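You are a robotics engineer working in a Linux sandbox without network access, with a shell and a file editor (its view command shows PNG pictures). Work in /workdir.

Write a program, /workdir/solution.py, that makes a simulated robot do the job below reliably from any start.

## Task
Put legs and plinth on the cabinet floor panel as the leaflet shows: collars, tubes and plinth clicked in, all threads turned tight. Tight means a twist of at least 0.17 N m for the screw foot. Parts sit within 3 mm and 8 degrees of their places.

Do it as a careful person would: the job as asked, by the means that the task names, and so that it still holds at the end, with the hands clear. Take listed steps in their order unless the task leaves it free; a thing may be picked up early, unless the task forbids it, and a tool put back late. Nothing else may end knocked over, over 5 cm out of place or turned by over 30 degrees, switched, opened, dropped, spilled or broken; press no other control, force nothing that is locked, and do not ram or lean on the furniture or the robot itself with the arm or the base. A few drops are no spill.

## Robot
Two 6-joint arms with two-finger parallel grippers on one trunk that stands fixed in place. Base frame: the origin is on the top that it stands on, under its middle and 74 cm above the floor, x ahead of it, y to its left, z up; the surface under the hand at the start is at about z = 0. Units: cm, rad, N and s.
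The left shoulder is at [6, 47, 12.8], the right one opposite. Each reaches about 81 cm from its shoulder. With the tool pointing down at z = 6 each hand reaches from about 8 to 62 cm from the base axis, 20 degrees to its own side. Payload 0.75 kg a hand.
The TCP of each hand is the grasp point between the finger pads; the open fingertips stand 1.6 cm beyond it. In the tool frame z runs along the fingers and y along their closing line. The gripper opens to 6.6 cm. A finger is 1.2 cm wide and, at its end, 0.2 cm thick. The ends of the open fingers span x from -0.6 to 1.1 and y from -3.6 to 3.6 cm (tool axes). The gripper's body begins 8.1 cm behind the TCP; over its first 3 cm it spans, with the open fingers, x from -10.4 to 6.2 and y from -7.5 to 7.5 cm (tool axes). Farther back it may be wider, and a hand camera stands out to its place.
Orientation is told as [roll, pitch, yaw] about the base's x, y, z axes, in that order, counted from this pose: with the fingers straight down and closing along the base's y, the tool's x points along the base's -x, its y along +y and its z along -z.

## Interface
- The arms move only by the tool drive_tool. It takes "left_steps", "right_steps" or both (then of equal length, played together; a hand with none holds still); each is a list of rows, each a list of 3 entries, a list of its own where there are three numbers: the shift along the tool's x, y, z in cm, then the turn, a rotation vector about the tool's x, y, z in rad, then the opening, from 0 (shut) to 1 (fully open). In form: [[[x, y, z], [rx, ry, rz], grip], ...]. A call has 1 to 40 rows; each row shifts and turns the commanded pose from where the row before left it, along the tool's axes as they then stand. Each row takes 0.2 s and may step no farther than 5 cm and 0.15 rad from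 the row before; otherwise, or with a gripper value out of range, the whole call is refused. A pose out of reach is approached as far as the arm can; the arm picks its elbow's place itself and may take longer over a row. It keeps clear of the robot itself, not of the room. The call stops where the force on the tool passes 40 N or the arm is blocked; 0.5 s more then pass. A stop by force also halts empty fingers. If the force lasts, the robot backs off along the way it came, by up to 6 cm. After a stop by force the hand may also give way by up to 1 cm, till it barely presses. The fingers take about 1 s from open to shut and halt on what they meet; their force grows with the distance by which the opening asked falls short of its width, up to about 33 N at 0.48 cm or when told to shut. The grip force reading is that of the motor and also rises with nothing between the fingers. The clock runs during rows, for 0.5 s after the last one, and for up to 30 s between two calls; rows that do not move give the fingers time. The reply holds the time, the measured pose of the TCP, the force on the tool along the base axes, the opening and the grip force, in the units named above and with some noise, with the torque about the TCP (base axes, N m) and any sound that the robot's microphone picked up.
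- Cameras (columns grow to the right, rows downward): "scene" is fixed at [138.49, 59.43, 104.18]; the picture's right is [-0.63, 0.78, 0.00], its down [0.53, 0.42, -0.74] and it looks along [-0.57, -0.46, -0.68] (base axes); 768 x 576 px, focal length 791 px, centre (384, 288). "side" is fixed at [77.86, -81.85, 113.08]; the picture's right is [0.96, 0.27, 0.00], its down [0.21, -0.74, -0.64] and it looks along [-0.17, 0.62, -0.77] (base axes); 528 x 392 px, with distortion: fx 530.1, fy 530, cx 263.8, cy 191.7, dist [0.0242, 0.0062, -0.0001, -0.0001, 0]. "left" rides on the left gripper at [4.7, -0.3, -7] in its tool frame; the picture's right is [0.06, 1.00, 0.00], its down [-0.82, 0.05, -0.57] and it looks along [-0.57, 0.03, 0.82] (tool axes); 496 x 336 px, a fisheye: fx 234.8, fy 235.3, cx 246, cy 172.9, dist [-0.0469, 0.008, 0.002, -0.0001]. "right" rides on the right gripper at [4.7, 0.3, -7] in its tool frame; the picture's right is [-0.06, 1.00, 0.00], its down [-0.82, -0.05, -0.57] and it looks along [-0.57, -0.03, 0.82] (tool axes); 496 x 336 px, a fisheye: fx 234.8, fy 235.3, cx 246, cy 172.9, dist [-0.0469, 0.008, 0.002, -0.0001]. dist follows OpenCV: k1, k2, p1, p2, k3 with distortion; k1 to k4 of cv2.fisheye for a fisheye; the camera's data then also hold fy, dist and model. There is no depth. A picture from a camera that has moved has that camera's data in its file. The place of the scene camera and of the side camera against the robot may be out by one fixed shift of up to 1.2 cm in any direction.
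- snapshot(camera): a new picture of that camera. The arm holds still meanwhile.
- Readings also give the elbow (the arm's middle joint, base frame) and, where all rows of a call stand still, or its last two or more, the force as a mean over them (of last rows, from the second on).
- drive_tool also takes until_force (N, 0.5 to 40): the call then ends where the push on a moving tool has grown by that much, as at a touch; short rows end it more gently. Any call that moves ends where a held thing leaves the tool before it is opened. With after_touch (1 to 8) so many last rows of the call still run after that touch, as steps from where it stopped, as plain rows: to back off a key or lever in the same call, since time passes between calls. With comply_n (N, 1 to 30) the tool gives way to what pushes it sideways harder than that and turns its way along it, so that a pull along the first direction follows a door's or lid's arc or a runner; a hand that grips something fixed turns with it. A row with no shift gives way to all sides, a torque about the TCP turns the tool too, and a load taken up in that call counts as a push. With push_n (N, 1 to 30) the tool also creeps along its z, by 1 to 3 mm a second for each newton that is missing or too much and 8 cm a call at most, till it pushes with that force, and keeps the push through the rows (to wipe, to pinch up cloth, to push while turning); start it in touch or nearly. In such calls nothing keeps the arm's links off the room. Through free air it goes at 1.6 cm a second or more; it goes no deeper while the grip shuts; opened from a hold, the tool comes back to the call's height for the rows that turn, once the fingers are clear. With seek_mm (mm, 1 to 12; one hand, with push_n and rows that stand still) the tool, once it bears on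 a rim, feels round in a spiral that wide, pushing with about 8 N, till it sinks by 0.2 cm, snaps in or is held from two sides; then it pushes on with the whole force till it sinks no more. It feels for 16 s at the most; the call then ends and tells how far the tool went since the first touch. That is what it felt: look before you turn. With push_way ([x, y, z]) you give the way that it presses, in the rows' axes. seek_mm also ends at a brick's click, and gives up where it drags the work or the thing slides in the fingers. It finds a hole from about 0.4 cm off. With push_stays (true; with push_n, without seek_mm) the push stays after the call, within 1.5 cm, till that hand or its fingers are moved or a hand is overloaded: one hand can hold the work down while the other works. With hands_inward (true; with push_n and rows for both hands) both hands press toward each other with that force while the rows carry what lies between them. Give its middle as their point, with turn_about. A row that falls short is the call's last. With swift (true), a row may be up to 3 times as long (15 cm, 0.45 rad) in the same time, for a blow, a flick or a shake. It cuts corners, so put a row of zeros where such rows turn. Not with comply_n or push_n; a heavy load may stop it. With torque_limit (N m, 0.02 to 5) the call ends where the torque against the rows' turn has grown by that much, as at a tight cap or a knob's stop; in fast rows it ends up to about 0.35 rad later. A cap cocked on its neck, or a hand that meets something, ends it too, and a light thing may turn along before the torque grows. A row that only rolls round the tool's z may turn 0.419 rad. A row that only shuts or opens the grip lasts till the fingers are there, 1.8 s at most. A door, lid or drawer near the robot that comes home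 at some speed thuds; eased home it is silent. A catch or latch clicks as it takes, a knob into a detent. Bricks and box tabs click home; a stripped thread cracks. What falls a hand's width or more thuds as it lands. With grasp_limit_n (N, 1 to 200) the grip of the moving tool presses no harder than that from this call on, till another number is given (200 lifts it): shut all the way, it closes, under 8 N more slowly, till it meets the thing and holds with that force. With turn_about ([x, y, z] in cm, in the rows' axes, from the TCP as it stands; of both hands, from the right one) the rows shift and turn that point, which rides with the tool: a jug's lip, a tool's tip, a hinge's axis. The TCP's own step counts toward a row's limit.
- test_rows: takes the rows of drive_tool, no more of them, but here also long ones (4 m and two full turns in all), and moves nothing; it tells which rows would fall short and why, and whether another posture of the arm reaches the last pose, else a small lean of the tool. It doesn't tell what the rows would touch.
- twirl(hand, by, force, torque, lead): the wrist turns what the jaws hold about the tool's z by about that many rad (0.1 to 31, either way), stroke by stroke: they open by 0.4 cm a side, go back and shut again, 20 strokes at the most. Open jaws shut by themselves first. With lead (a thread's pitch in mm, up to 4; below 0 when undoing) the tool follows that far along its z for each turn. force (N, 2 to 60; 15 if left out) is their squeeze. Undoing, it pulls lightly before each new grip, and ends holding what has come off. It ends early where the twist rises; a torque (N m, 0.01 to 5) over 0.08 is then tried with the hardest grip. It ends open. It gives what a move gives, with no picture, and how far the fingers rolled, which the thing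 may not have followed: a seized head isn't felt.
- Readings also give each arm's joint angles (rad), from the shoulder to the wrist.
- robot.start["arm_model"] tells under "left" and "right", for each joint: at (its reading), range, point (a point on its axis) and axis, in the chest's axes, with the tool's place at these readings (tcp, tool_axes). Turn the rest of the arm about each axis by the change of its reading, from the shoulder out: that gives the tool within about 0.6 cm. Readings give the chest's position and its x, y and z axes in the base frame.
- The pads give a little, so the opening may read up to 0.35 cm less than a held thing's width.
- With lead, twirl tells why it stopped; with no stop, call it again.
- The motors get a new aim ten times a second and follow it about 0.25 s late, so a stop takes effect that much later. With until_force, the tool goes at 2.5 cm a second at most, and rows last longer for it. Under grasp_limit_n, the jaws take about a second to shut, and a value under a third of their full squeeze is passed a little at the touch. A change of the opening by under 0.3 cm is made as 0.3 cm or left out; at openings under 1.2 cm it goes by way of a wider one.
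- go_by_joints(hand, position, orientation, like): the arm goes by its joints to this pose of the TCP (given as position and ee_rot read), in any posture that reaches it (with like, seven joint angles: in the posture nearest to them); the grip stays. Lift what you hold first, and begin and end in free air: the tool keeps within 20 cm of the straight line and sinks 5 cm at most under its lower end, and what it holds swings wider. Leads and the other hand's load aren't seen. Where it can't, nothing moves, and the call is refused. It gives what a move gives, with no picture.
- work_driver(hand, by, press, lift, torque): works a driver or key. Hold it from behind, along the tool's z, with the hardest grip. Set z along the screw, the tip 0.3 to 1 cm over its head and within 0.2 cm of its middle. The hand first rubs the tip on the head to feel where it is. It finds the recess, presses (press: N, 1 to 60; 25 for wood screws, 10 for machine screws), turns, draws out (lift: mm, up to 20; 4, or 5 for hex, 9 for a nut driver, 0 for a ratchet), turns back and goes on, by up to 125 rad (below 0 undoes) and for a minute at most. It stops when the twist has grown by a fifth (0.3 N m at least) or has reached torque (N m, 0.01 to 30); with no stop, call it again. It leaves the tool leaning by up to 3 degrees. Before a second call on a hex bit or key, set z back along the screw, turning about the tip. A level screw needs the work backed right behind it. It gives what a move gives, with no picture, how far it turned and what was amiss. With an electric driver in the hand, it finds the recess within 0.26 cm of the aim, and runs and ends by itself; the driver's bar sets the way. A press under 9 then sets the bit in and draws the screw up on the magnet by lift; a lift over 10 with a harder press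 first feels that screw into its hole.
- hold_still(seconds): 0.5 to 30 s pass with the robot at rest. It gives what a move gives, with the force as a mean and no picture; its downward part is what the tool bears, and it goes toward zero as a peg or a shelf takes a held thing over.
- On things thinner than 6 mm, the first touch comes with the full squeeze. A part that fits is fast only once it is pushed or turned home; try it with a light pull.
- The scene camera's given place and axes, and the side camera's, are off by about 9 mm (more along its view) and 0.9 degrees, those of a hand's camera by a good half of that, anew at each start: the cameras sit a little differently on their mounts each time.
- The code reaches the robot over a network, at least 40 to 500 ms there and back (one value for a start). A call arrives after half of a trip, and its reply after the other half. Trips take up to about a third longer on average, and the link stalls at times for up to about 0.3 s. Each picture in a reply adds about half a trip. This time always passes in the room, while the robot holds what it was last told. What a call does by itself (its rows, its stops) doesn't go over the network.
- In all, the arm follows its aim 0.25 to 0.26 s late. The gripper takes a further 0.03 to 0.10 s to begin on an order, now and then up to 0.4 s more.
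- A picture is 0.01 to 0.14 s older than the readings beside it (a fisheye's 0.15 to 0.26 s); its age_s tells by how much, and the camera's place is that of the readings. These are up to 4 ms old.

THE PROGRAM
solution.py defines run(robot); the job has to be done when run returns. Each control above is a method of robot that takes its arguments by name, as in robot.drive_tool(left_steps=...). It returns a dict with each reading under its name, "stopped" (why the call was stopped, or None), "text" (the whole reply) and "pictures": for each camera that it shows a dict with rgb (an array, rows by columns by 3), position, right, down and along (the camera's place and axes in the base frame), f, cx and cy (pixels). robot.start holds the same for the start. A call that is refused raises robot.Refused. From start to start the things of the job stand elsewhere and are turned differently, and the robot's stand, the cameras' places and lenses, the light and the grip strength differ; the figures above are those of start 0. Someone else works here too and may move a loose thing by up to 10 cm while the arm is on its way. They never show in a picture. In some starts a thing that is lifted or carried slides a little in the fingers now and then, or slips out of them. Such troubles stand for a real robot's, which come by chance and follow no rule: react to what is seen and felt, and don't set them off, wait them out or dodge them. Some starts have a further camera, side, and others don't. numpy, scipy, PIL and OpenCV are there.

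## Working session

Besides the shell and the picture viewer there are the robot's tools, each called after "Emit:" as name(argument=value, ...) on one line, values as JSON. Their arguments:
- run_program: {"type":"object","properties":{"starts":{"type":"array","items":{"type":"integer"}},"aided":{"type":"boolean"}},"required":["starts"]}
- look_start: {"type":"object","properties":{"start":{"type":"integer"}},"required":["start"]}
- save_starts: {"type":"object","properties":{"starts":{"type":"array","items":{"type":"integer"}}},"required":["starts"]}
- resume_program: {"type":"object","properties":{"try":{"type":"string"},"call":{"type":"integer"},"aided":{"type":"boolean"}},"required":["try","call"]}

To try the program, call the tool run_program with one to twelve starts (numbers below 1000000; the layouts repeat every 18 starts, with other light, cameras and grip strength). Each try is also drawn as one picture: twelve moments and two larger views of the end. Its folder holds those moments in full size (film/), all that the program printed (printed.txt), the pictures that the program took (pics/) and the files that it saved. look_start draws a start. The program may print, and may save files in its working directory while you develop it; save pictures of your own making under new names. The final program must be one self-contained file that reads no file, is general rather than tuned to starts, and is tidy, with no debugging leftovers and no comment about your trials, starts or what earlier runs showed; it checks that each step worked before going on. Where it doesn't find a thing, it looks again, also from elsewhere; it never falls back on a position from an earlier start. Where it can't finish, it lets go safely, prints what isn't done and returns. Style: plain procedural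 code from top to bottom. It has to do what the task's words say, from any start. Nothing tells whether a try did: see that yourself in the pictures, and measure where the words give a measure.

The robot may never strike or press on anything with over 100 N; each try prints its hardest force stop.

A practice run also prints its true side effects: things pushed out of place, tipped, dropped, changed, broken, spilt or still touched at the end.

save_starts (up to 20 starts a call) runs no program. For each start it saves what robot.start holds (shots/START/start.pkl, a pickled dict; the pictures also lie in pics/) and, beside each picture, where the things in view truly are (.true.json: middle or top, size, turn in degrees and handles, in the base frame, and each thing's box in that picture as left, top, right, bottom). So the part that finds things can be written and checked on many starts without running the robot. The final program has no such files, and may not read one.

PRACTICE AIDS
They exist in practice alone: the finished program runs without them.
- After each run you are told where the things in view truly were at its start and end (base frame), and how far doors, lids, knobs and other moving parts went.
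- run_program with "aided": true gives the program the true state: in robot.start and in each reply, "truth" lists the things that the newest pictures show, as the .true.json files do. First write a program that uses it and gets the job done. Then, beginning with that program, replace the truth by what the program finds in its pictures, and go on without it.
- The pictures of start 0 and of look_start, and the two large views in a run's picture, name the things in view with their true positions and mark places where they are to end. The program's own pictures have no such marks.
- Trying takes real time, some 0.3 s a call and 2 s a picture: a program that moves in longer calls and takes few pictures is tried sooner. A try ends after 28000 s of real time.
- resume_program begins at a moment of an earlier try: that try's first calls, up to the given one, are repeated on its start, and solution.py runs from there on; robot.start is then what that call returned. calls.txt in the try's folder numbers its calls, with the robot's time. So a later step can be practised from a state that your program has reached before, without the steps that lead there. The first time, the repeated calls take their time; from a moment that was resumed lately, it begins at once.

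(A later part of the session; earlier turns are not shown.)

```bash
cd /workdir/dev; cat p5_arm.py p6_move.py
```

```text
# ---------------------------------------------------------------- knowing where a hand really is

class Setback(Exception):
    """A step went otherwise than planned."""


def succeeds(action, *arguments):
    """Carry out an action, and tell of any trouble instead of passing it on."""
    try:
        action(*arguments)
        return True
    except Exception as trouble:
        print(f"Setback: {trouble}.")
        trace("exception", None, trouble)
        return False


HANDS = ("left", "right")
FULL_WIDTH = 6.6
# What is unknown of an arm: its joints' offsets, a nudge of its base and a nudge of its tool.
ARM_SPREAD = np.r_[0.015, 0.025, 0.04, 0.06, 0.06, 0.06, 2.0, 2.0, 1.5, 0.008, 0.008, 0.02, [0.3] * 3, [0.015] * 3]


def corrected_model(model, errors):
    base = nudged(pose(model["points"][1]), errors[6:12]) @ pose(-model["points"][1])
    return {"at": model["at"] - errors[:6], "range": model["range"], "points": put(base, model["points"]),
            "axes": model["axes"] @ base[:3, :3].T, "tool": base @ model["tool"] @ pose(errors[12:15], rot(errors[15:]))}


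def new_arm(start, hand):
    model = arm_from_model(start["arm_model"][hand], frame(start["chest position"], start["chest axes"]))
    q = inverse(model, read_pose(start, hand), read_joints(start, hand))[0]
    mount = inv(read_pose(start, hand)) @ camera_pose(start["pictures"][hand])
    return {"hand": hand, "model": model, "real": model, "errors": np.zeros(18), "doubt": np.diag(ARM_SPREAD ** 2),
            "q": q, "aim": q, "q_seen": q, "told_mount": mount, "mount": mount, "width": start[hand + "_width"],
            "grip": 1.0, "held": None, "in_hand": None, "as_taken": None, "way": np.zeros(6), "in_step": False, "parked": False,
            "gain": 1.0, "carry": None, "rounding": np.eye(4)}


def tool_pose(arm):
    return forward(arm["real"], arm["q"])[0]


def note(job, reply):
    """Take over the readings of a reply."""
    for arm in job["arms"].values():
        arm["q"] = inverse(arm["model"], read_pose(reply, arm["hand"]), read_joints(reply, arm["hand"]))[0]
        arm["width"] = reply[arm["hand"] + "_width"]
        if arm["held"] is not None:
            arm["held"]["T"] = tool_pose(arm) @ arm["in_hand"]
    job["snaps"] += sum(line.startswith("heard") and ("snap" in line or "click" in line) for line in reply["text"].split("\n"))
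    return reply


def camera_slopes(arm):
    C = tool_pose(arm) @ arm["mount"]
    return np.stack([gap(forward(corrected_model(arm["model"], arm["errors"] + 1e-4 * e), arm["q"])[0] @ arm["mount"], C) * 1e4
                     for e in np.eye(18)], 1)


def snapshot(job, camera):
    return picture(job["robot"].snapshot(camera=camera)["pictures"][camera])


def look(job, arm):
    """Take a picture with the hand's camera and fit the hand's pose, the panel and the loose parts to it.

    Returns the view: the picture, its camera's pose and all that it may show."""
    pic = snapshot(job, arm["hand"])
    arm["q"] = inverse(arm["model"], camera_pose(pic) @ inv(arm["told_mount"]), arm["q"])[0]
    moved = min(1.0, np.linalg.norm(arm["q"] - arm["q_seen"]))
    arm["doubt"][12:, 12:] += covariance(0.05, 0.002) * (moved + 0.05)
    arm["q_seen"] = arm["q"]
    H = camera_slopes(arm)
    spread = H @ arm["doubt"] @ H.T + covariance(0.02, 0.001)
    guess = tool_pose(arm) @ arm["mount"]
    if arm["held"] is not None:
        arm["held"]["T"] = tool_pose(arm) @ arm["in_hand"]
    things = job["things"] + fingers(tool_pose(arm), arm["width"])
    used = [k for k, t in enumerate(job["things"]) if not t.get("held")]
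    C, reaches, least_share = guess, (8, 5, 3, 2, 2), 0.19
    if np.trace(spread[3:, 3:]) > 0.015 ** 2:
        C, reaches, least_share = align_roughly(pic, guess, things, spread), (12, 8, 5, 3, 2, 2), 0.33
        things = job["things"] + fingers(C @ inv(arm["mount"]), arm["width"])
    judge_light(pic, C, things, arm["gain"])
    free = {k: things[k]["spread"] for k in used if "spread" in things[k] and "hole" not in things[k]}
    C, after, seen = fit(pic, C, things, spread, free, used, reaches)
    trace("look", arm, pic, C, things, seen, gap(C, guess))
    if share(seen) < least_share:
        arm["doubt"] += np.diag(ARM_SPREAD ** 2) / 4
        raise Setback(f"the {arm['hand']} hand's picture does not match the kit")
    for j, k in enumerate(free):
        things[k]["spread"] = after[6 + 6 * j:12 + 6 * j, 6 + 6 * j:12 + 6 * j] + level(0.03, 1e-4 if things[k]["kind"] in ROUND else 0.003)
    for t, counts in zip(things, seen):
        t["seen"] = counts
    gain = arm["doubt"] @ H.T @ np.linalg.inv(spread)
    arm["errors"] = arm["errors"] + gain @ gap(C, guess)
    arm["doubt"] = arm["doubt"] - gain @ (spread - after[:6, :6]) @ gain.T
    arm["real"], arm["gain"] = corrected_model(arm["model"], arm["errors"]), pic["gain"]
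    return pic, C, job["things"] + fingers(C @ inv(arm["mount"]), arm["width"])


def look_from_afar(job, camera):
    """Take a picture with a fixed camera and fit that camera's pose and the panel's to it. Returns the view."""
    pic, things = snapshot(job, camera), list(job["things"])
    judge_light(pic, camera_pose(pic), things)
    used = [k for k, t in enumerate(things) if not t.get("held")]
    C, _, seen = fit(pic, camera_pose(pic), things, covariance(2, 0.025), {0: job["panel"]["spread"]}, used, (24, 16, 12, 8, 5, 3, 2, 2))
    trace("look", None, pic, C, things, seen, gap(C, camera_pose(pic)))
    judge_light(pic, C, things)
    return pic, C, things


def number_of(things, part):
    return next(k for k, t in enumerate(things) if t is part)


def traced_share(pic, C, things, part):
    """The share of a part's outline along which the picture changes, however the part is lit."""
    edges, steps = visible_edges(pic, C, things, [number_of(things, part)]), np.arange(-6, 6.1, 0.5)
    if len(edges["uv"]) < 5:
        return 0.0
    line = np.log(sample(cv2.GaussianBlur(pic["image"], (0, 0), 0.8), edges["uv"][:, None] + edges["normal"][:, None] * steps[:, None]) + 15)
    change = np.linalg.norm(line[:, 4:] - line[:, :-4], axis=2)
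    near = change[:, np.abs(steps[2:-2]) <= 1.5].max(1)
    return np.average((near > 0.06) & (near > 0.7 * change.max(1)), weights=edges["weight"])


def black_share(pic, C, things, part):
    """The share of a part's body that the picture shows black."""
    uv = project(pic, put(inv(C) @ part["T"], outline(part, C[:3, 3])[:, :3]))
    uv = np.stack(np.meshgrid(*np.linspace(uv.min(0), uv.max(0), 40).T), -1)
    own = (render(pic, C, things, uv)[2] == number_of(things, part)) & in_picture(pic, uv)
    own = cv2.erode(own.astype(np.uint8), np.ones((3, 3))) > 0
    return np.sum(sample(pic["image"], uv).mean(2)[own] < 72 * pic["gain"].mean()) / max(own.sum(), 100)


def shows(view, part):
    """Whether a view shows the part where it is believed to be: by its edges' colours, or in shadow by its body or outline."""
    trace("shows", None, part["kind"], part["seen"])
    return (part["seen"][1] > max(6, 0.5 * part["seen"][0]) or part["kind"] in ROUND and black_share(*view, part) > 0.8
            or traced_share(*view, part) > (0.4 if part["kind"] == "plinth" else 0.6))


def refit(view, part, spread, reaches=(20, 14, 9, 6, 4, 3, 2, 2)):
    """Fit one part's pose to a view. Returns the covariance of that pose."""
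    pic, C, things = view
    before = part["T"]  # dev
    k = number_of(things, part)
    _, after, seen = fit(pic, C, things, covariance(1e-3, 1e-4), {k: spread}, [k], reaches)
    part["seen"] = seen[k]
    trace("refit", None, pic, C, things, seen, gap(part["T"], before))
    return after[6:, 6:]


def slide_spread(tool, part):
    """The covariance of a held part's pose: it may slide between the pads and pivot about them, and a clip may turn."""
    T = part["T"]
    lever = T[:3, 3] - (tool @ PAD)[:3, 3]
    ways = [np.r_[tool[:3, i] * s, 0, 0, 0] for i, s in enumerate((0.2, 0.04, 0.2))]
    ways += [np.r_[np.cross(tool[:3, i], lever), tool[:3, i]] * s for i, s in enumerate((0.006, 0.06, 0.006))]
    ways += [np.r_[0, 0, 0, T[:3, 2]] * 0.04 * (part["kind"] == "clip")]
    return np.array(ways).T @ np.array(ways)


def centred(kind, in_hand):
    """A part's pose in the hand after the fingers have drawn it to their middle and set it square to them."""
    if kind == "plinth":
        turn = np.cross(in_hand[:3, 0], np.array([0, np.sign(in_hand[1, 0]), 0]))
    else:
        turn = np.cross(in_hand[:3, 2], [0, -in_hand[1, 2], 0])
    at = put(in_hand, GRIP_AT[kind])
    return pose(at * [1, 0, 1], rot(turn)) @ pose(-at) @ in_hand


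def look_at_held(job, arm):
    """Look, and measure how the held part sits in the fingers."""
    part = arm["held"]
    view = look(job, arm)
    tool = view[1] @ inv(arm["mount"])
    part["T"] = tool @ arm["as_taken"]
    spread = refit(view, part, slide_spread(tool, part))
    if part["kind"] == "plinth":
        refit(look_from_afar(job, "scene"), part, spread + covariance(0.01, 1e-4), (5, 3, 2, 2))
    arm["in_hand"] = inv(tool) @ part["T"]
# ---------------------------------------------------------------- moving soft joints

SHOULDER = np.eye(6)[1]
STIFFNESS = np.array([105.0, 260.0, 330.0, 38.0, 100.0, 5.0])


def rows_through(arm, aims, rest=0, pace=1.0):
    """The rows that take the commanded pose through the given joint angles, with `rest` still rows at the end.

    Each row is rounded as the robot takes it and makes up for the rounding before, so that no error gathers."""
    rows, T = [], forward(arm["model"], arm["aim"])[0] @ arm["rounding"]
    for aim in aims:
        start = arm["aim"]
        rates = np.array([forward(arm["model"], q)[1] @ (aim - start) for q in np.linspace(start, aim, 5)])
        shift, turn = np.linalg.norm(rates.reshape(-1, 2, 3), axis=2).max(0)
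        n = int(max(shift / 3.2, turn / 0.11, np.abs(aim - start).max() / 0.11) / pace) + 1
        for i in range(1, n + 1):
            step = inv(T) @ forward(arm["model"], start + (aim - start) * i / n)[0]
            rows.append([step[:3, 3].round(2).tolist(), rotvec(step[:3, :3]).round(3).tolist(), arm["grip"]])
            T = T @ pose(rows[-1][0], rot(rows[-1][1]))
        arm["aim"], arm["rounding"] = aim, inv(forward(arm["model"], aim)[0]) @ T
    return rows + [[[0, 0, 0], [0, 0, 0], arm["grip"]]] * rest


def play(job, arm, rows, **options):
    for i in range(0, len(rows), 40):
        try:
            reply = note(job, job["robot"].drive_tool(**{arm["hand"] + "_steps": rows[i:i + 40]}, **options))
        except job["robot"].Refused as refusal:
            arm["aim"], arm["in_step"] = arm["q"], False
            raise Setback(refusal)
        trace("drive", arm, reply)
        if reply["stopped"]:
            arm["aim"], arm["in_step"] = arm["q"], False
            break
    return reply


def drive(job, arm, aims, rest=0, pace=1.0, **options):
    return play(job, arm, rows_through(arm, aims, rest, pace), **options)


def get_in_step(job, arm):
    """Command a whole pose once, so that the program knows exactly where the rows' steps begin."""
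    T = forward(arm["model"], arm["aim"])[0]
    try:
        note(job, job["robot"].go_by_joints(hand=arm["hand"], position=T[:3, 3].tolist(), like=np.insert(arm["aim"], 2, 0).tolist(),
                                            orientation=Rotation.from_matrix(T[:3, :3] @ TOOL_DOWN).as_euler("xyz").tolist()))
        arm["in_step"] = True
    except job["robot"].Refused as refusal:
        print(f"Going on from the readings: {refusal}")


def set_grip(job, arm, width, rest=1, **options):
    arm["grip"] = float(np.clip(width / FULL_WIDTH, 0, 1))
    return drive(job, arm, [], rest, **options)


def slack(arm, q):
    """How far each joint's aim must lie from q to bear the arm's weight, and how far beyond that to overcome friction."""
    T = forward(arm["model"], q)[0]
    wrist = T[:3, 3] - 16 * T[:3, 2] - arm["model"]["points"][1]
    r = np.hypot(wrist[0], wrist[1])
    return (-np.array([0, 0.007 + 0.0004 * r, 0.006 + 0.00012 * r, 0, -0.002, 0]),
            np.array([0.002, 0.009 + 0.00027 * r, 0.008, 0.003, 0.004, 0.003]))


def leading_aims(arm, qs):
    """The aims for going from the first of the given joint angles through the others, each leading by the joint's friction."""
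    aims = []
    for before, q in zip(qs, qs[1:]):
        weight, friction = slack(arm, q)
        arm["way"] = np.where(np.abs(q - before) > 0.002, np.sign(q - before), arm["way"])
        aims.append(q + weight + arm["way"] * friction)
    return aims


def follow(job, arm, qs, rest=0):
    return drive(job, arm, leading_aims(arm, [arm["q"]] + qs), rest)


def follow_on(job, arm, qs, rest=0):
    """Like follow, but keeping what the joints, all but the shoulder, have lately needed beyond their usual lead."""
    weight, friction = slack(arm, arm["q"])
    beyond = (arm["aim"] - arm["q"] - weight - arm["way"] * friction) * (1 - SHOULDER)
    return drive(job, arm, [aim + beyond for aim in leading_aims(arm, [arm["q"]] + qs)], rest)


def solve(arm, T, near=None):
    q, short = inverse(arm["real"], T, arm["q"] if near is None else near)
    if not short < 1.5:
        raise Setback(f"the {arm['hand']} arm does not reach {T[:3, 3].round(1)}")
    return q


def line_to(arm, T, step=1.0):
    """Joint angles along the straight line from the tool's pose to T."""
    now, q, qs = tool_pose(arm), arm["q"], []
    d = gap(T, now)
    n = int(max(np.linalg.norm(d[:3]) / step, np.linalg.norm(d[3:]) / 0.1)) + 1
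    for i in range(1, n + 1):
        q = solve(arm, nudged(now, d * i / n), q)
        qs.append(q)
    return qs


def slopes_at(arm, q, in_hand):
    """The pose of a frame that rides with the tool, and its Jacobian."""
    T, J = forward(arm["real"], q)
    P = T @ in_hand
    return P, np.vstack([J[:3] + np.cross(J[3:].T, P[:3, 3] - T[:3, 3]).T, J[3:]])


def lowered_to(arm, in_hand, height):
    """The joint angles at which the shoulder alone has brought a frame in the hand to a height."""
    q = arm["q"]
    for _ in range(3):
        P, J = slopes_at(arm, q, in_hand)
        q = q + SHOULDER * (height - P[2, 3]) / J[2, 1]
    return q


def trim(job, arm, in_hand, goal, allowed, landing=False, tries=5):
    """Bring a frame in the hand to its goal by small moves, made as far as may be by the joints that stick least.

    With `landing` it is only lined up, so that lowering the shoulder will bring it there. Returns what is left of the way."""
    for attempt in range(tries + 1):
        P, J = slopes_at(arm, lowered_to(arm, in_hand, goal[2, 3]) if landing else arm["q"], in_hand)
        e = gap(goal, P)
        trace("trim", arm, e)
        if np.abs(e / allowed).max() < 1 or attempt == tries:
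            return e
        A, moving = J / allowed[:, None], np.ones(6, bool)
        for j, least in ((1, 0 if landing else 0.012), (0, 0.003), (2, 0.004), (3, 0.0015), (4, 0.0015), (5, 0.003), (5, 0)):
            step = np.linalg.solve((A * moving).T @ (A * moving) + np.diag([2e4, 3e3, 3e3, 500, 500, 500]), (A * moving).T @ (e / allowed))
            moving[j] &= abs(step[j]) >= least
        if landing:
            step[1] = 0
        way = np.where(step != 0, np.sign(step), arm["way"])
        way[1] = np.sign(step[1])
        aim = arm["aim"] + step + (way - arm["way"]) * slack(arm, arm["q"])[1]
        arm["way"] = way
        drive(job, arm, [aim], 1)


def bear_down(job, arm, q, point, force, rest=1):
    """Aim so that the hand, held at q, presses straight down on a point with about that force."""
    T, J = forward(arm["real"], q)
    torque = -force * (J[2] + J[3:].T @ np.cross(point - T[:3, 3], UP)) / 100
    weight, friction = slack(arm, q)
    arm["way"] = SHOULDER * (force > 0)
    return drive(job, arm, [q + weight + arm["way"] * friction + torque / STIFFNESS], rest, 0.5)


def approach(azimuth, tilt):
    """The tool's axes when it points down and, by `tilt`, toward `azimuth`, with the fingers closing level."""
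    return Rotation.from_euler("ZY", np.stack(np.broadcast_arrays(azimuth, -tilt), -1)).as_matrix() @ TOOL_DOWN


def bearing(arm, p):
    d = np.asarray(p)[:2] - arm["real"]["points"][1][:2]
    return np.arctan2(d[1], d[0])


def to_wrist(arm, T):
    """The way from the shoulder to the wrist with the tool at T."""
    wrist = put(inv(arm["real"]["tool"]), arm["real"]["points"][4])
    return T[..., :3, :3] @ wrist + T[..., :3, 3] - arm["real"]["points"][1]


def stretch(arm, T):
    return np.linalg.norm(to_wrist(arm, T), axis=-1)


def posture(arm, T):
    """With the tool at T: the level direction in which the arm reaches out, and the slopes of its upper arm and forearm."""
    w = to_wrist(arm, T)
    links = np.linalg.norm(np.diff(arm["real"]["points"][[1, 2, 4]], axis=0), axis=1).sum()
    slope, fold = np.arcsin(unit(w)[..., 2]), np.arccos(np.minimum(stretch(arm, T) / links, 1))
    return unit(w * [1, 1, 0]), slope + fold, slope - fold


def elbow_clearance(job, arm, T):
    """How far the upper arm's outer end stays from the leaflet's room with the tool at T."""
    out, slope, _ = posture(arm, T)
    along = out * np.cos(slope)[..., None] + UP * np.sin(slope)[..., None]
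    return np.min([distance(job["kept_clear"], arm["real"]["points"][1] + r * along) for r in (24, 30)], 0)


def wrist_bend(arm, T):
    """How far the wrist stays from straight, where it could not turn freely, while the tool comes down to T."""
    (out, _, slope), z = posture(arm, T), T[..., :3, 2]
    pitch = (z * out).sum(-1) * np.sin(slope) - z[..., 2] * np.cos(slope)
    return np.hypot(np.cross(out, z)[..., 2], np.maximum(pitch, 0)) * (pitch > -0.2)


def held_points(arm):
    if arm["held"] is None:
        return np.zeros((0, 3))
    return put(arm["in_hand"], outline(arm["held"], np.array([0, 0, 1e3]))[::4, :3])


def obstacles(job, *but):
    return [t for t in job["things"] + job["kept_clear"] if not t.get("held") and not any(t is b for b in but)]


def clearances(job, arm, poses):
    """How far the hand and its load stay from everything at each of the tool's poses."""
    points = np.vstack([hand_points(max(arm["width"], arm["grip"] * FULL_WIDTH)), held_points(arm)])
    return distance(obstacles(job), np.array([put(T, points) for T in poses])).min(1)


def path_clearance(job, arm, qs):
    steps = [qs[0]] + [a + (b - a) * f for a, b in zip(qs, qs[1:])
                       for f in np.linspace(0, 1, int(np.abs(b - a).max() / 0.05) + 2)[1:]]
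    return clearances(job, arm, [forward(arm["real"], q)[0] for q in steps]).min()


def travel(job, arm, T, rest=1, margin=2.5):
    """Go to T by the joints, raising the arm on the way as far as is needed to stay clear, and come down at the end."""
    if not arm["in_step"]:
        get_in_step(job, arm)
    start, goal = arm["q"], solve(arm, T, np.array([bearing(arm, T[:3, 3]), 0.5, 1.2, 0, 1.2, 0]))
    margin = min(margin, path_clearance(job, arm, [start]) - 0.3, path_clearance(job, arm, [goal]) - 0.3)
    for lift in np.arange(0.05, 0.5, 0.05):
        qs = [start - (lift - 0.05) * SHOULDER, goal - lift * SHOULDER, goal][int(lift < 0.06):]
        if path_clearance(job, arm, [start] + qs) > margin:
            break
    return follow(job, arm, qs, rest)
```

```bash
cd /workdir/dev; cat p7_plan.py p8_steps.py
```

```text
# ---------------------------------------------------------------- choosing how to hold a part

PAD = pose([0.3, 0, 0.8])
GRIP_AT = {"collar": [0, 0, 2.9], "tube": [0, 0, 4.2], "foot": [0, 0, 3.6], "clip": [0, 0, 1.15], "plinth": [-2.2, 0, 5.3]}
GRIP_WIDTH = {"collar": 4.26, "tube": 3.33, "foot": 5.1, "clip": 4.48, "plinth": 1.2}
ROUND = ("collar", "tube", "foot")
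# Over the panel's face: where a part's origin meets its seat, and where it ends.
MOUTH = {"collar": 0.0, "tube": 2.36, "clip": 8.54, "foot": 8.54, "plinth": 3.96}
HOME = {"collar": -1.0, "tube": 0.4, "clip": 2.36, "foot": 5.9, "plinth": 2.7}
SOCKET = np.array([-3.4, 0, 0])
TILTS = np.arange(0, 1.01, 0.1)
AZIMUTHS = np.radians(np.arange(0, 360, 7.5))
FULL_STRETCH = 59.6
# What one more carry weighs against an awkward grip.
DETOUR = 1.8


def opening(kind):
    return min(FULL_WIDTH, GRIP_WIDTH[kind] + 1.8)


def grasp_poses(kind, where, azimuths, tilts):
    azimuths, tilts = np.broadcast_arrays(azimuths, tilts)
    T = np.tile(pose(put(where, GRIP_AT[kind])), (azimuths.size, 1, 1))
    T[:, :3, :3] = approach(yaw_of(where) + azimuths.ravel(), tilts.ravel())
    return (T @ inv(PAD)).reshape(azimuths.shape + (4, 4))


def least_distance(things, T, points):
    return distance(things, points @ T[:, :3, :3].transpose(0, 2, 1) + T[:, None, :3, 3]).min(1)


def hand_clearance(things, T, width):
    """For tool poses: how far the fingers' blades stay from what stands about, and the rest of the hand from everything."""
    near = [t for t in things if distance([t], T[:, :3, 3]).min() < 16]
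    blades = np.vstack([BLADE_POINTS + [0, width / 2, 0], BLADE_POINTS * [1, -1, 1] - [0, width / 2, 0]])
    standing = [t for t in near if t["kind"] not in ("panel", "board") and distance([t], T[:1, :3, 3])[0] < 8]
    return np.minimum(least_distance(standing, T, blades), least_distance(near, T, hand_points(width, False)))


def grasp_costs(job, arm, part, where, rise=3.0, without=()):
    """How awkward it is to hold a part at a pose, by azimuth from its own x axis and by tilt; the hand must also rise."""
    kind, p = part["kind"], where[:3, 3]
    T = grasp_poses(kind, where, AZIMUTHS[:, None], TILTS)
    spare = FULL_STRETCH - np.maximum(stretch(arm, T), stretch(arm, T + pose(rise * UP) - np.eye(4)))
    swing, bent = wrap(yaw_of(where) + AZIMUTHS[:, None] - bearing(arm, p)), wrist_bend(arm, T)
    elbow = elbow_clearance(job, arm, T)
    ok = (spare > 0) & (np.abs(swing) < 1.25) & (bent > 0.22) & (elbow > 1.8)
    if kind == "plinth":
        ok &= np.abs(np.cos(AZIMUTHS[:, None])) < 0.01
    cost = np.full(spare.shape, np.inf)
    if ok.any():
        things = [t for t in obstacles(job, part, *without) if "hole" not in t or np.linalg.norm(t["T"][:2, 3] - p[:2]) > 1]
        clear = hand_clearance(things, T[ok], opening(kind))
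        if kind == "clip":
            lug = {"kind": "lug", "T": where, "shape": part["shape"][1:]}
            clear = np.minimum(clear, 2 * hand_clearance([lug], T[ok], GRIP_WIDTH[kind]) + 0.6)
        if kind == "plinth":
            clear = np.minimum(clear, least_distance([thing(kind, where)], T[ok], BODY_POINTS))
        cost[ok] = np.where(clear > 0.3, 1.5 * np.maximum(2.0 - clear, 0) ** 2 + 0.25 * np.maximum(3.0 - spare[ok], 0) ** 2, np.inf)
    return cost + 0.5 * swing ** 2 + 0.6 * (TILTS - 0.25) ** 2 + 15 * np.maximum(0.45 - bent, 0) ** 2 + 0.4 * np.maximum(3.5 - elbow, 0) ** 2


def both_hands(job, part, where, **options):
    return np.array([grasp_costs(job, job["arms"][hand], part, where, **options) for hand in HANDS])


def by_grip(kind, costs):
    """Costs by what stays the same during a carry: the hand, the tilt and, unless the part is round, the azimuth."""
    return costs.min(-2, keepdims=True) if kind in ROUND else costs


def least_by_grip(kind, stops):
    return np.min([by_grip(kind, costs) for _, costs in stops], 0)


def cheapest_carry(job, part, here, goal, there):
    """The best way to take a part to a pose, given the costs of holding it where it is and there."""
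    total = here + by_grip(part["kind"], there)
    h, i, k = np.unravel_index(total.argmin(), total.shape)
    j = there[h, :, k].argmin() if part["kind"] in ROUND else i
    return {"arm": job["arms"][HANDS[h]], "part": part, "goal": goal, "cost": total.min(),
            "tilt": TILTS[k], "from": AZIMUTHS[i], "to": AZIMUTHS[j], "grip": (h, i, k)}


def loose_parts(job, kind=None):
    return [t for t in job["things"] if t["kind"] in GRIP_AT and kind in (None, t["kind"]) and "hole" not in t]


def free_spots(job, part, points):
    """The poses, at those of the points, where a part can stand apart from the others."""
    P = footing(job, points)
    others = [dict(t, shape=t["shape"][3:]) if t is job["board"] else t for t in obstacles(job, part, job["panel"])]
    free = np.min([distance(others, P + h * UP) for h in (0.5, 3.5)], 0) > 4.5
    return [pose(p, rot(UP * yaw_of(part["T"]))) for p in P[free]]


def spots_on_panel(job, part):
    points = np.array([(x, y, 0) for x in np.arange(-7.5, 6, 2.0) for y in np.arange(-8, 6.1, 1.4)])
    return free_spots(job, part, put(job["panel"]["T"], points[np.linalg.norm(points[:, None] - HOLES, axis=2).min(1) > 5]))


def spots_aside(job, part):
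    """Free poses on the mat beside the panel, and on the table beside the board."""
    points = [(x, side * y, 0) for x in np.arange(-16, 9, 4.0) for y in (26, 31, 36.5, 44.5) for side in (-1, 1)]
    return free_spots(job, part, put(job["board"]["T"], points))


def relays(job, part, at_goal):
    """Stops on the panel where a part can change hands or be gripped anew, with their costs up to the goal by one more stop at most."""
    kind, spots = part["kind"], []
    for spot in spots_on_panel(job, part):
        at_spot = both_hands(job, part, spot)
        for steps in [0] if kind in ROUND else range(len(AZIMUTHS)):
            spots.append((nudged(spot, np.r_[0, 0, 0, UP * steps * AZIMUTHS[1]]), np.roll(at_spot, -steps, 1)))
    stops = []
    for _ in range(2):
        onward = least_by_grip(kind, [(None, at_goal)] + stops)
        stops = [(spot, costs + DETOUR + (costs + onward).min()) for spot, costs in spots]
    return stops


def plan_clearing(job, parts, onward, to_beat):
    """The carry that takes a neighbour out of the way of one of the parts, if that brings the whole cost under `to_beat`."""
    options = []
    for count in (1, 2):
        for part in parts:
            near = [t for t in loose_parts(job) if t["kind"] in KIT and t is not part and not apart(t["T"][:3, 3], [part], 14)]
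            for others in itertools.combinations(near, count):
                after = (both_hands(job, part, part["T"], without=others) + onward).min() + count * DETOUR
                if after < to_beat:
                    costs = [both_hands(job, other, other["T"]).min() for other in others]
                    options.append((after + min(costs), part, others, others[np.argmin(costs)]))
        if np.isfinite(min([to_beat] + [option[0] for option in options])):
            break
    cost, part, others, other = min(options, key=lambda option: option[0], default=(np.inf, None, None, None))
    if not cost < to_beat:
        return None
    source, here, carries = other["T"], both_hands(job, other, other["T"]), []
    for spot in spots_aside(job, other):
        there = both_hands(job, other, spot)
        carry = cheapest_carry(job, other, here, spot, there)
        if carry["cost"] < to_beat:
            other["T"] = spot
            carry["cost"] += (both_hands(job, part, part["T"], without=[t for t in others if t is not other]) + onward).min()
            carry["cost"] += 0.3 * sum(min((both_hands(job, t, t["T"]) + onward).min(), 8) for t in parts if t is not part)
            carry["cost"] += 0.3 * np.minimum(there.min((0, 1))[::3], 3).sum()
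            other["T"] = source
            carries.append(carry)
    return min((carry for carry in carries if np.isfinite(carry["cost"])), key=lambda carry: carry["cost"], default=None)


def plan_putting_down(job, carry):
    """The way to the handiest place where a part can be left as it is held; the plinth goes back in its stand."""
    part, here = carry["part"], np.full((len(HANDS), len(AZIMUTHS), len(TILTS)), np.inf)
    here[carry["grip"]] = 0
    spots = [carry["source"]] if part["kind"] == "plinth" else spots_on_panel(job, part) + spots_aside(job, part)
    carries = [cheapest_carry(job, part, here, spot, both_hands(job, part, spot)) for spot in spots]
    return min(carries + [dict(carry, goal=carry["source"], to=carry["from"], cost=1e3)], key=lambda c: c["cost"])


def next_carry(job, parts, goal):
    """The next carry on the way of one of the parts to the goal: there, to a stop on the panel, or of a neighbour."""
    if not parts:
        raise Setback("a part is not to be found")
    kind = parts[0]["kind"]
    at_goal = both_hands(job, parts[0], goal, rise=MOUTH[kind] - HOME[kind] + 1)
    heres = [both_hands(job, part, part["T"]) for part in parts]
    stops = [(goal, at_goal)]
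    if (np.array(heres) + by_grip(kind, at_goal)).min() > DETOUR and kind != "plinth":
        stops += relays(job, parts[0], at_goal)
    carry = min((cheapest_carry(job, part, here, *stop) for part, here in zip(parts, heres) for stop in stops), key=lambda c: c["cost"])
    onward = least_by_grip(kind, stops)
    if carry["cost"] > onward.min() + DETOUR:
        carry = plan_clearing(job, parts, onward, carry["cost"]) or carry
    if not np.isfinite(carry["cost"]):
        raise Setback(f"no hand can take a {kind} to its place")
    return dict(carry, last=carry["goal"] is goal)

# ---------------------------------------------------------------- taking and setting down

# Where a part is tried on its seat in turn: away from the shoulder, and across.
PECKS = 0.22 * np.array([(0, 0, 0), (-1, 0, 0), (1, 0, 0), (0, 1, 0), (0, -1, 0), (0, 0, 0), (-1.8, 0, 0), (-1, 1, 0), (-1, -1, 0), (1, 1, 0), (1, -1, 0)])


def above(arm, T, height):
    """T raised by a height, and drawn toward the shoulder as far as the arm's reach asks for."""
    T = shifted(T, height * UP)
    a = bearing(arm, T[:3, 3])
    return shifted(T, -max(0, stretch(arm, T) - FULL_STRETCH) * 1.1 * np.array([np.cos(a), np.sin(a), 0]))


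def rise(job, arm, height):
    """Lift the hand straight up, as nearly as the arm can."""
    qs = [arm["q"]]
    for h in np.linspace(0, max(height, 0.5), int(max(height, 0.5)) + 2)[1:]:
        qs.append(inverse(arm["real"], above(arm, tool_pose(arm), h), qs[-1])[0])
    follow(job, arm, qs[1:])


def lift_clear(job, arm):
    """Lift the hand straight up till it and its load are well clear of everything."""
    heights = np.arange(3, 14)
    clear = clearances(job, arm, [above(arm, tool_pose(arm), h) for h in heights])
    rise(job, arm, heights[np.argmax(clear >= min(3, clear.max()))])


def park(job, arm):
    p = arm["model"]["points"][1] * [1, 0.78, 0] + [35, 0, 24]
    travel(job, arm, pose(p, approach(bearing(arm, p), 0)), 0)
    arm["parked"] = True


def make_way(job, arm):
    for other in job["arms"].values():
        if other is not arm and not other["parked"]:
            park(job, other)
    arm["parked"], arm["in_step"] = False, False


def look_for(job, arm, part):
    """Look, and make sure that a part is still there; unless the step keeps failing, also its neighbours that are in plain view."""
    view = look(job, arm)
    neighbours = [t for t in loose_parts(job) if t is not part and t["kind"] in KIT and t["seen"][0] > 25 and job["setbacks"] < 2]
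    for t in [part] + neighbours:
        if not shows(view, t):
            raise Setback(f"a {t['kind']} is not where it was seen")


def grips(arm, kind):
    return abs(arm["width"] - GRIP_WIDTH[kind] + 0.1) < 0.4


def check_hold(arm):
    if arm["width"] < 0.6:
        raise Setback(f"a {arm['held']['kind']} has slipped out of the {arm['hand']} hand")


def take(job, carry):
    """Come down on a part with open fingers, grip it and lift it."""
    arm, part, azimuth, tilt = carry["arm"], carry["part"], carry["from"], carry["tilt"]
    kind = part["kind"]
    make_way(job, arm)
    arm["grip"] = opening(kind) / FULL_WIDTH
    travel(job, arm, above(arm, grasp_poses(kind, part["T"], azimuth, tilt), 6))
    look_for(job, arm, part)
    follow(job, arm, line_to(arm, above(arm, grasp_poses(kind, part["T"], azimuth, tilt), 3)), 1)
    look_for(job, arm, part)
    trim(job, arm, PAD, above(arm, grasp_poses(kind, part["T"], azimuth, tilt), 3) @ PAD, np.array([0.3, 0.3, 1, 0.05, 0.05, 0.05]), tries=3)
    follow_on(job, arm, line_to(arm, grasp_poses(kind, part["T"], azimuth, tilt)), 1)
    look_for(job, arm, part)
    trim(job, arm, PAD, grasp_poses(kind, part["T"], azimuth, tilt) @ PAD, np.array([0.2, 0.2, 0.2, 0.025, 0.025, 0.04]))
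    set_grip(job, arm, 0, 1, grasp_limit_n=200)
    if not grips(arm, kind):
        raise Setback(f"the {arm['hand']} hand has no proper hold of a {kind}")
    arm["held"], arm["in_hand"], part["held"] = part, centred(kind, inv(tool_pose(arm)) @ part["T"]), True
    arm["as_taken"], arm["carry"] = arm["in_hand"], dict(carry, source=part["T"])
    trace("took", arm, kind, arm["width"], part["seen"], arm["in_hand"][:3, 3])
    lift_clear(job, arm)
    check_hold(arm)


def let_go(job, arm):
    part = arm["held"]
    bear_down(job, arm, arm["q"], part["T"][:3, 3], 0, 0)
    arm["held"], part["held"] = None, False
    set_grip(job, arm, opening(part["kind"]))


def turned_to_suit(carry, goal):
    """The goal of a round part turned about its axis, so that the hand gets there from the planned side."""
    if carry["part"]["kind"] not in ROUND:
        return goal
    along = inv(carry["arm"]["in_hand"])[:3, 1]
    return pose(goal[:3, 3], rot(UP * (yaw_of(goal) + carry["to"] + np.pi / 2 - np.arctan2(along[1], along[0]))))


def bring_over(job, carry, goal, height):
    """Bring the held part to a height over a pose."""
    arm = carry["arm"]
    travel(job, arm, above(arm, turned_to_suit(carry, goal) @ inv(arm["in_hand"]), height))
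    check_hold(arm)


def land(job, arm, goal, allowed, depth):
    """Line the held part up over a pose and lower it by the shoulder, to a depth under it if nothing is in the way."""
    follow(job, arm, line_to(arm, shifted(goal @ inv(arm["in_hand"]), 0.8 * UP)), 1)
    trim(job, arm, arm["in_hand"], goal, allowed, True)
    weight, friction = slack(arm, arm["q"])
    aim = arm["aim"].copy()
    aim[1] = (lowered_to(arm, arm["in_hand"], goal[2, 3] - depth) + weight + friction)[1] + 0.005
    arm["way"][1] = 1
    drive(job, arm, [aim], 1, 0.2)
    trace("landed", arm, arm["held"]["kind"], gap(arm["held"]["T"], goal))
    check_hold(arm)


def set_down(job, carry):
    """Stand the held part on a free spot."""
    arm, part = carry["arm"], carry["part"]
    bring_over(job, carry, carry["goal"], 3)
    succeeds(look_at_held, job, arm)
    goal = turned_to_suit(carry, carry["goal"])
    land(job, arm, goal, np.array([0.4, 0.4, 0.4, 0.025, 0.025, 0.05]), 0.3)
    for _ in range(2):
        if part["T"][2, 3] > goal[2, 3] + 0.2:
            drive(job, arm, [arm["aim"] + 0.01 * SHOULDER], 2)
    if part["T"][2, 3] > goal[2, 3] + 1:
        job["kept_clear"].append(thing("tube", goal))
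        raise Setback(f"something lies where a {part['kind']} was to stand")
    let_go(job, arm)
    part["T"] = pose(np.r_[part["T"][:2, 3], goal[2, 3]], rot(UP * yaw_of(part["T"])))
    part["spread"] = level(0.3, 1e-3 if part["kind"] in ROUND else 0.04)
    lift_clear(job, arm)


# ---------------------------------------------------------------- putting parts in their seats

def seat(job, kind, hole, height=None):
    """Where a part belongs, or that pose at another height over the panel."""
    panel = job["panel"]["T"]
    height = HOME[kind] if height is None else height
    if kind != "plinth":
        return panel @ pose(HOLES[hole] + height * UP)
    a, b = (put(inv(panel) @ part_in(job, "clip", h)["T"], SOCKET) for h in (0, 2))
    return panel @ pose(np.r_[(a + b)[:2] / 2, height], rot(UP * np.arctan2(a[0] - b[0], b[1] - a[1])))


def part_in(job, kind, hole):
    return next((t for t in job["things"] if t["kind"] == kind and t.get("hole") == hole), None)


def unsettle_panel(job):
    job["panel"]["spread"] = job["panel"]["spread"] + level(0.25, 0.015)


def press_home(job, arm, goal, clicks):
    """Press the held part down harder and harder, till the job's count of clicks has passed `clicks`.

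    The elbow's aim is eased so that the force that is read stays upright."""
    hand = arm["hand"]
    reply = bear_down(job, arm, solve(arm, goal @ inv(arm["in_hand"])), goal[:3, 3], 4, 2)
    out = np.array([np.cos(bearing(arm, goal[:3, 3])), np.sin(bearing(arm, goal[:3, 3])), 0])
    for force in (9, 14, 19, 23, 26, 29, 31, 33, 35, 36, 37, 37, 37):
        if job["snaps"] > clicks or reply["stopped"]:
            break
        read = np.array(reply[hand + "_mean force"])
        trace("press", arm, gap(arm["held"]["T"], goal)[:3], read)
        J = slopes_at(arm, arm["q"], arm["in_hand"])[1]
        torque = -J[2] * np.clip(force - read[2], -3, 7) + 0.7 * (out @ J[:3]) * (read @ out) * [0, 1, 1, 0, 0, 0]
        reply = drive(job, arm, [arm["aim"] + torque / 100 / STIFFNESS], 3)
    trace("pressed", arm, job["snaps"] - clicks, gap(arm["held"]["T"], goal)[:3], reply.get(hand + "_mean force"))


def put_in(job, carry, hole):
    """Lead the held part into its seat, peck by peck, and take it as far down as it goes."""
    arm, part = carry["arm"], carry["part"]
    kind = part["kind"]
    allowed = np.array([0.08, 0.08, 0.08, 0.02, 0.02, 0.1 if kind in ROUND else 0.015])
    if kind == "plinth":
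        allowed[3:] = 0.01, 0.02, 0.004
    clicks = job["snaps"]
    for n, peck in enumerate(PECKS):
        bring_over(job, carry, seat(job, kind, hole, MOUTH[kind]), 2 if n else 3)
        if peck.any():
            look(job, arm)
        else:
            look_at_held(job, arm)
        trace("checkpoint", arm, job, f"{kind}{hole}_{n}", carry)
        entry = turned_to_suit(carry, seat(job, kind, hole, MOUTH[kind]))
        land(job, arm, shifted(entry, rot(UP * bearing(arm, entry[:3, 3])) @ peck), allowed, 0.6)
        unsettle_panel(job)
        for _ in range(2):
            if part["T"][2, 3] > entry[2, 3] - 0.45:
                drive(job, arm, [arm["aim"] - 0.04 * slopes_at(arm, arm["q"], arm["in_hand"])[1][2] / STIFFNESS], 2)
                trace("pushed", arm, gap(part["T"], entry))
        if part["T"][2, 3] < entry[2, 3] - 0.42:
            goal = turned_to_suit(carry, seat(job, kind, hole, HOME[kind] + THREAD * (kind == "foot")))
            follow(job, arm, line_to(arm, goal @ inv(arm["in_hand"]), 0.5), 1)
            trace("lowered", arm, gap(part["T"], goal))
            if kind in ("clip", "foot"):
                bear_down(job, arm, solve(arm, goal @ inv(arm["in_hand"])), goal[:3, 3], 2)
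                trace("lowered", arm, gap(part["T"], goal))
                if part["T"][2, 3] < goal[2, 3] + 0.35:
                    return goal
            else:
                press_home(job, arm, goal, clicks)
                bear_down(job, arm, arm["q"], goal[:3, 3], 0)
        if job["snaps"] > clicks and kind not in ("clip", "foot"):
            return turned_to_suit(carry, seat(job, kind, hole))
        bear_down(job, arm, arm["q"], entry[:3, 3], 0, 0)
        rise(job, arm, entry[2, 3] + 1.5 - part["T"][2, 3])
    raise Setback(f"a {kind} does not go into its seat")


def straighten_clip(job, arm, hole):
    """Turn the held clip on its tube till its lug points at the plinth's edge."""
    clip = arm["held"]
    for _ in range(3):
        look_at_held(job, arm)
        off = wrap(yaw_of(job["panel"]["T"]) - yaw_of(clip["T"]))
        trace("clip off", arm, np.degrees(off), gap(clip["T"], seat(job, "clip", hole)))
        if abs(off) < 0.012:
            break
        trim(job, arm, arm["in_hand"], nudged(clip["T"], np.r_[0, 0, 0, UP * off]), np.array([0.1, 0.1, 0.1, 0.02, 0.02, 0.006]), tries=3)


def fit_part(job, kind, hole):
    """Bring a loose part of a kind to a hole's leg, by as many carries as it takes, and leave it in its seat."""
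    for _ in range(6):
        carry = next_carry(job, loose_parts(job, kind), seat(job, kind, hole))
        arm, part = carry["arm"], carry["part"]
        trace("carry", arm, carry)
        take(job, carry)
        if not carry["last"]:
            set_down(job, carry)
            continue
        goal = put_in(job, carry, hole)
        if kind == "clip":
            straighten_clip(job, arm, hole)
        let_go(job, arm)
        part["T"], part["hole"] = pose(seat(job, kind, hole)[:3, 3] * [1, 1, 0] + goal[2, 3] * UP, rot(UP * yaw_of(part["T"]))), hole
        if kind == "clip":
            refit(look(job, arm), part, covariance([0.03, 0.03, 0.1], [1e-3, 1e-3, 0.05]))
            trace("clip is", arm, gap(part["T"], seat(job, "clip", hole)))
        return lift_clear(job, arm)
    raise Setback(f"a {kind} does not get to its place")
```

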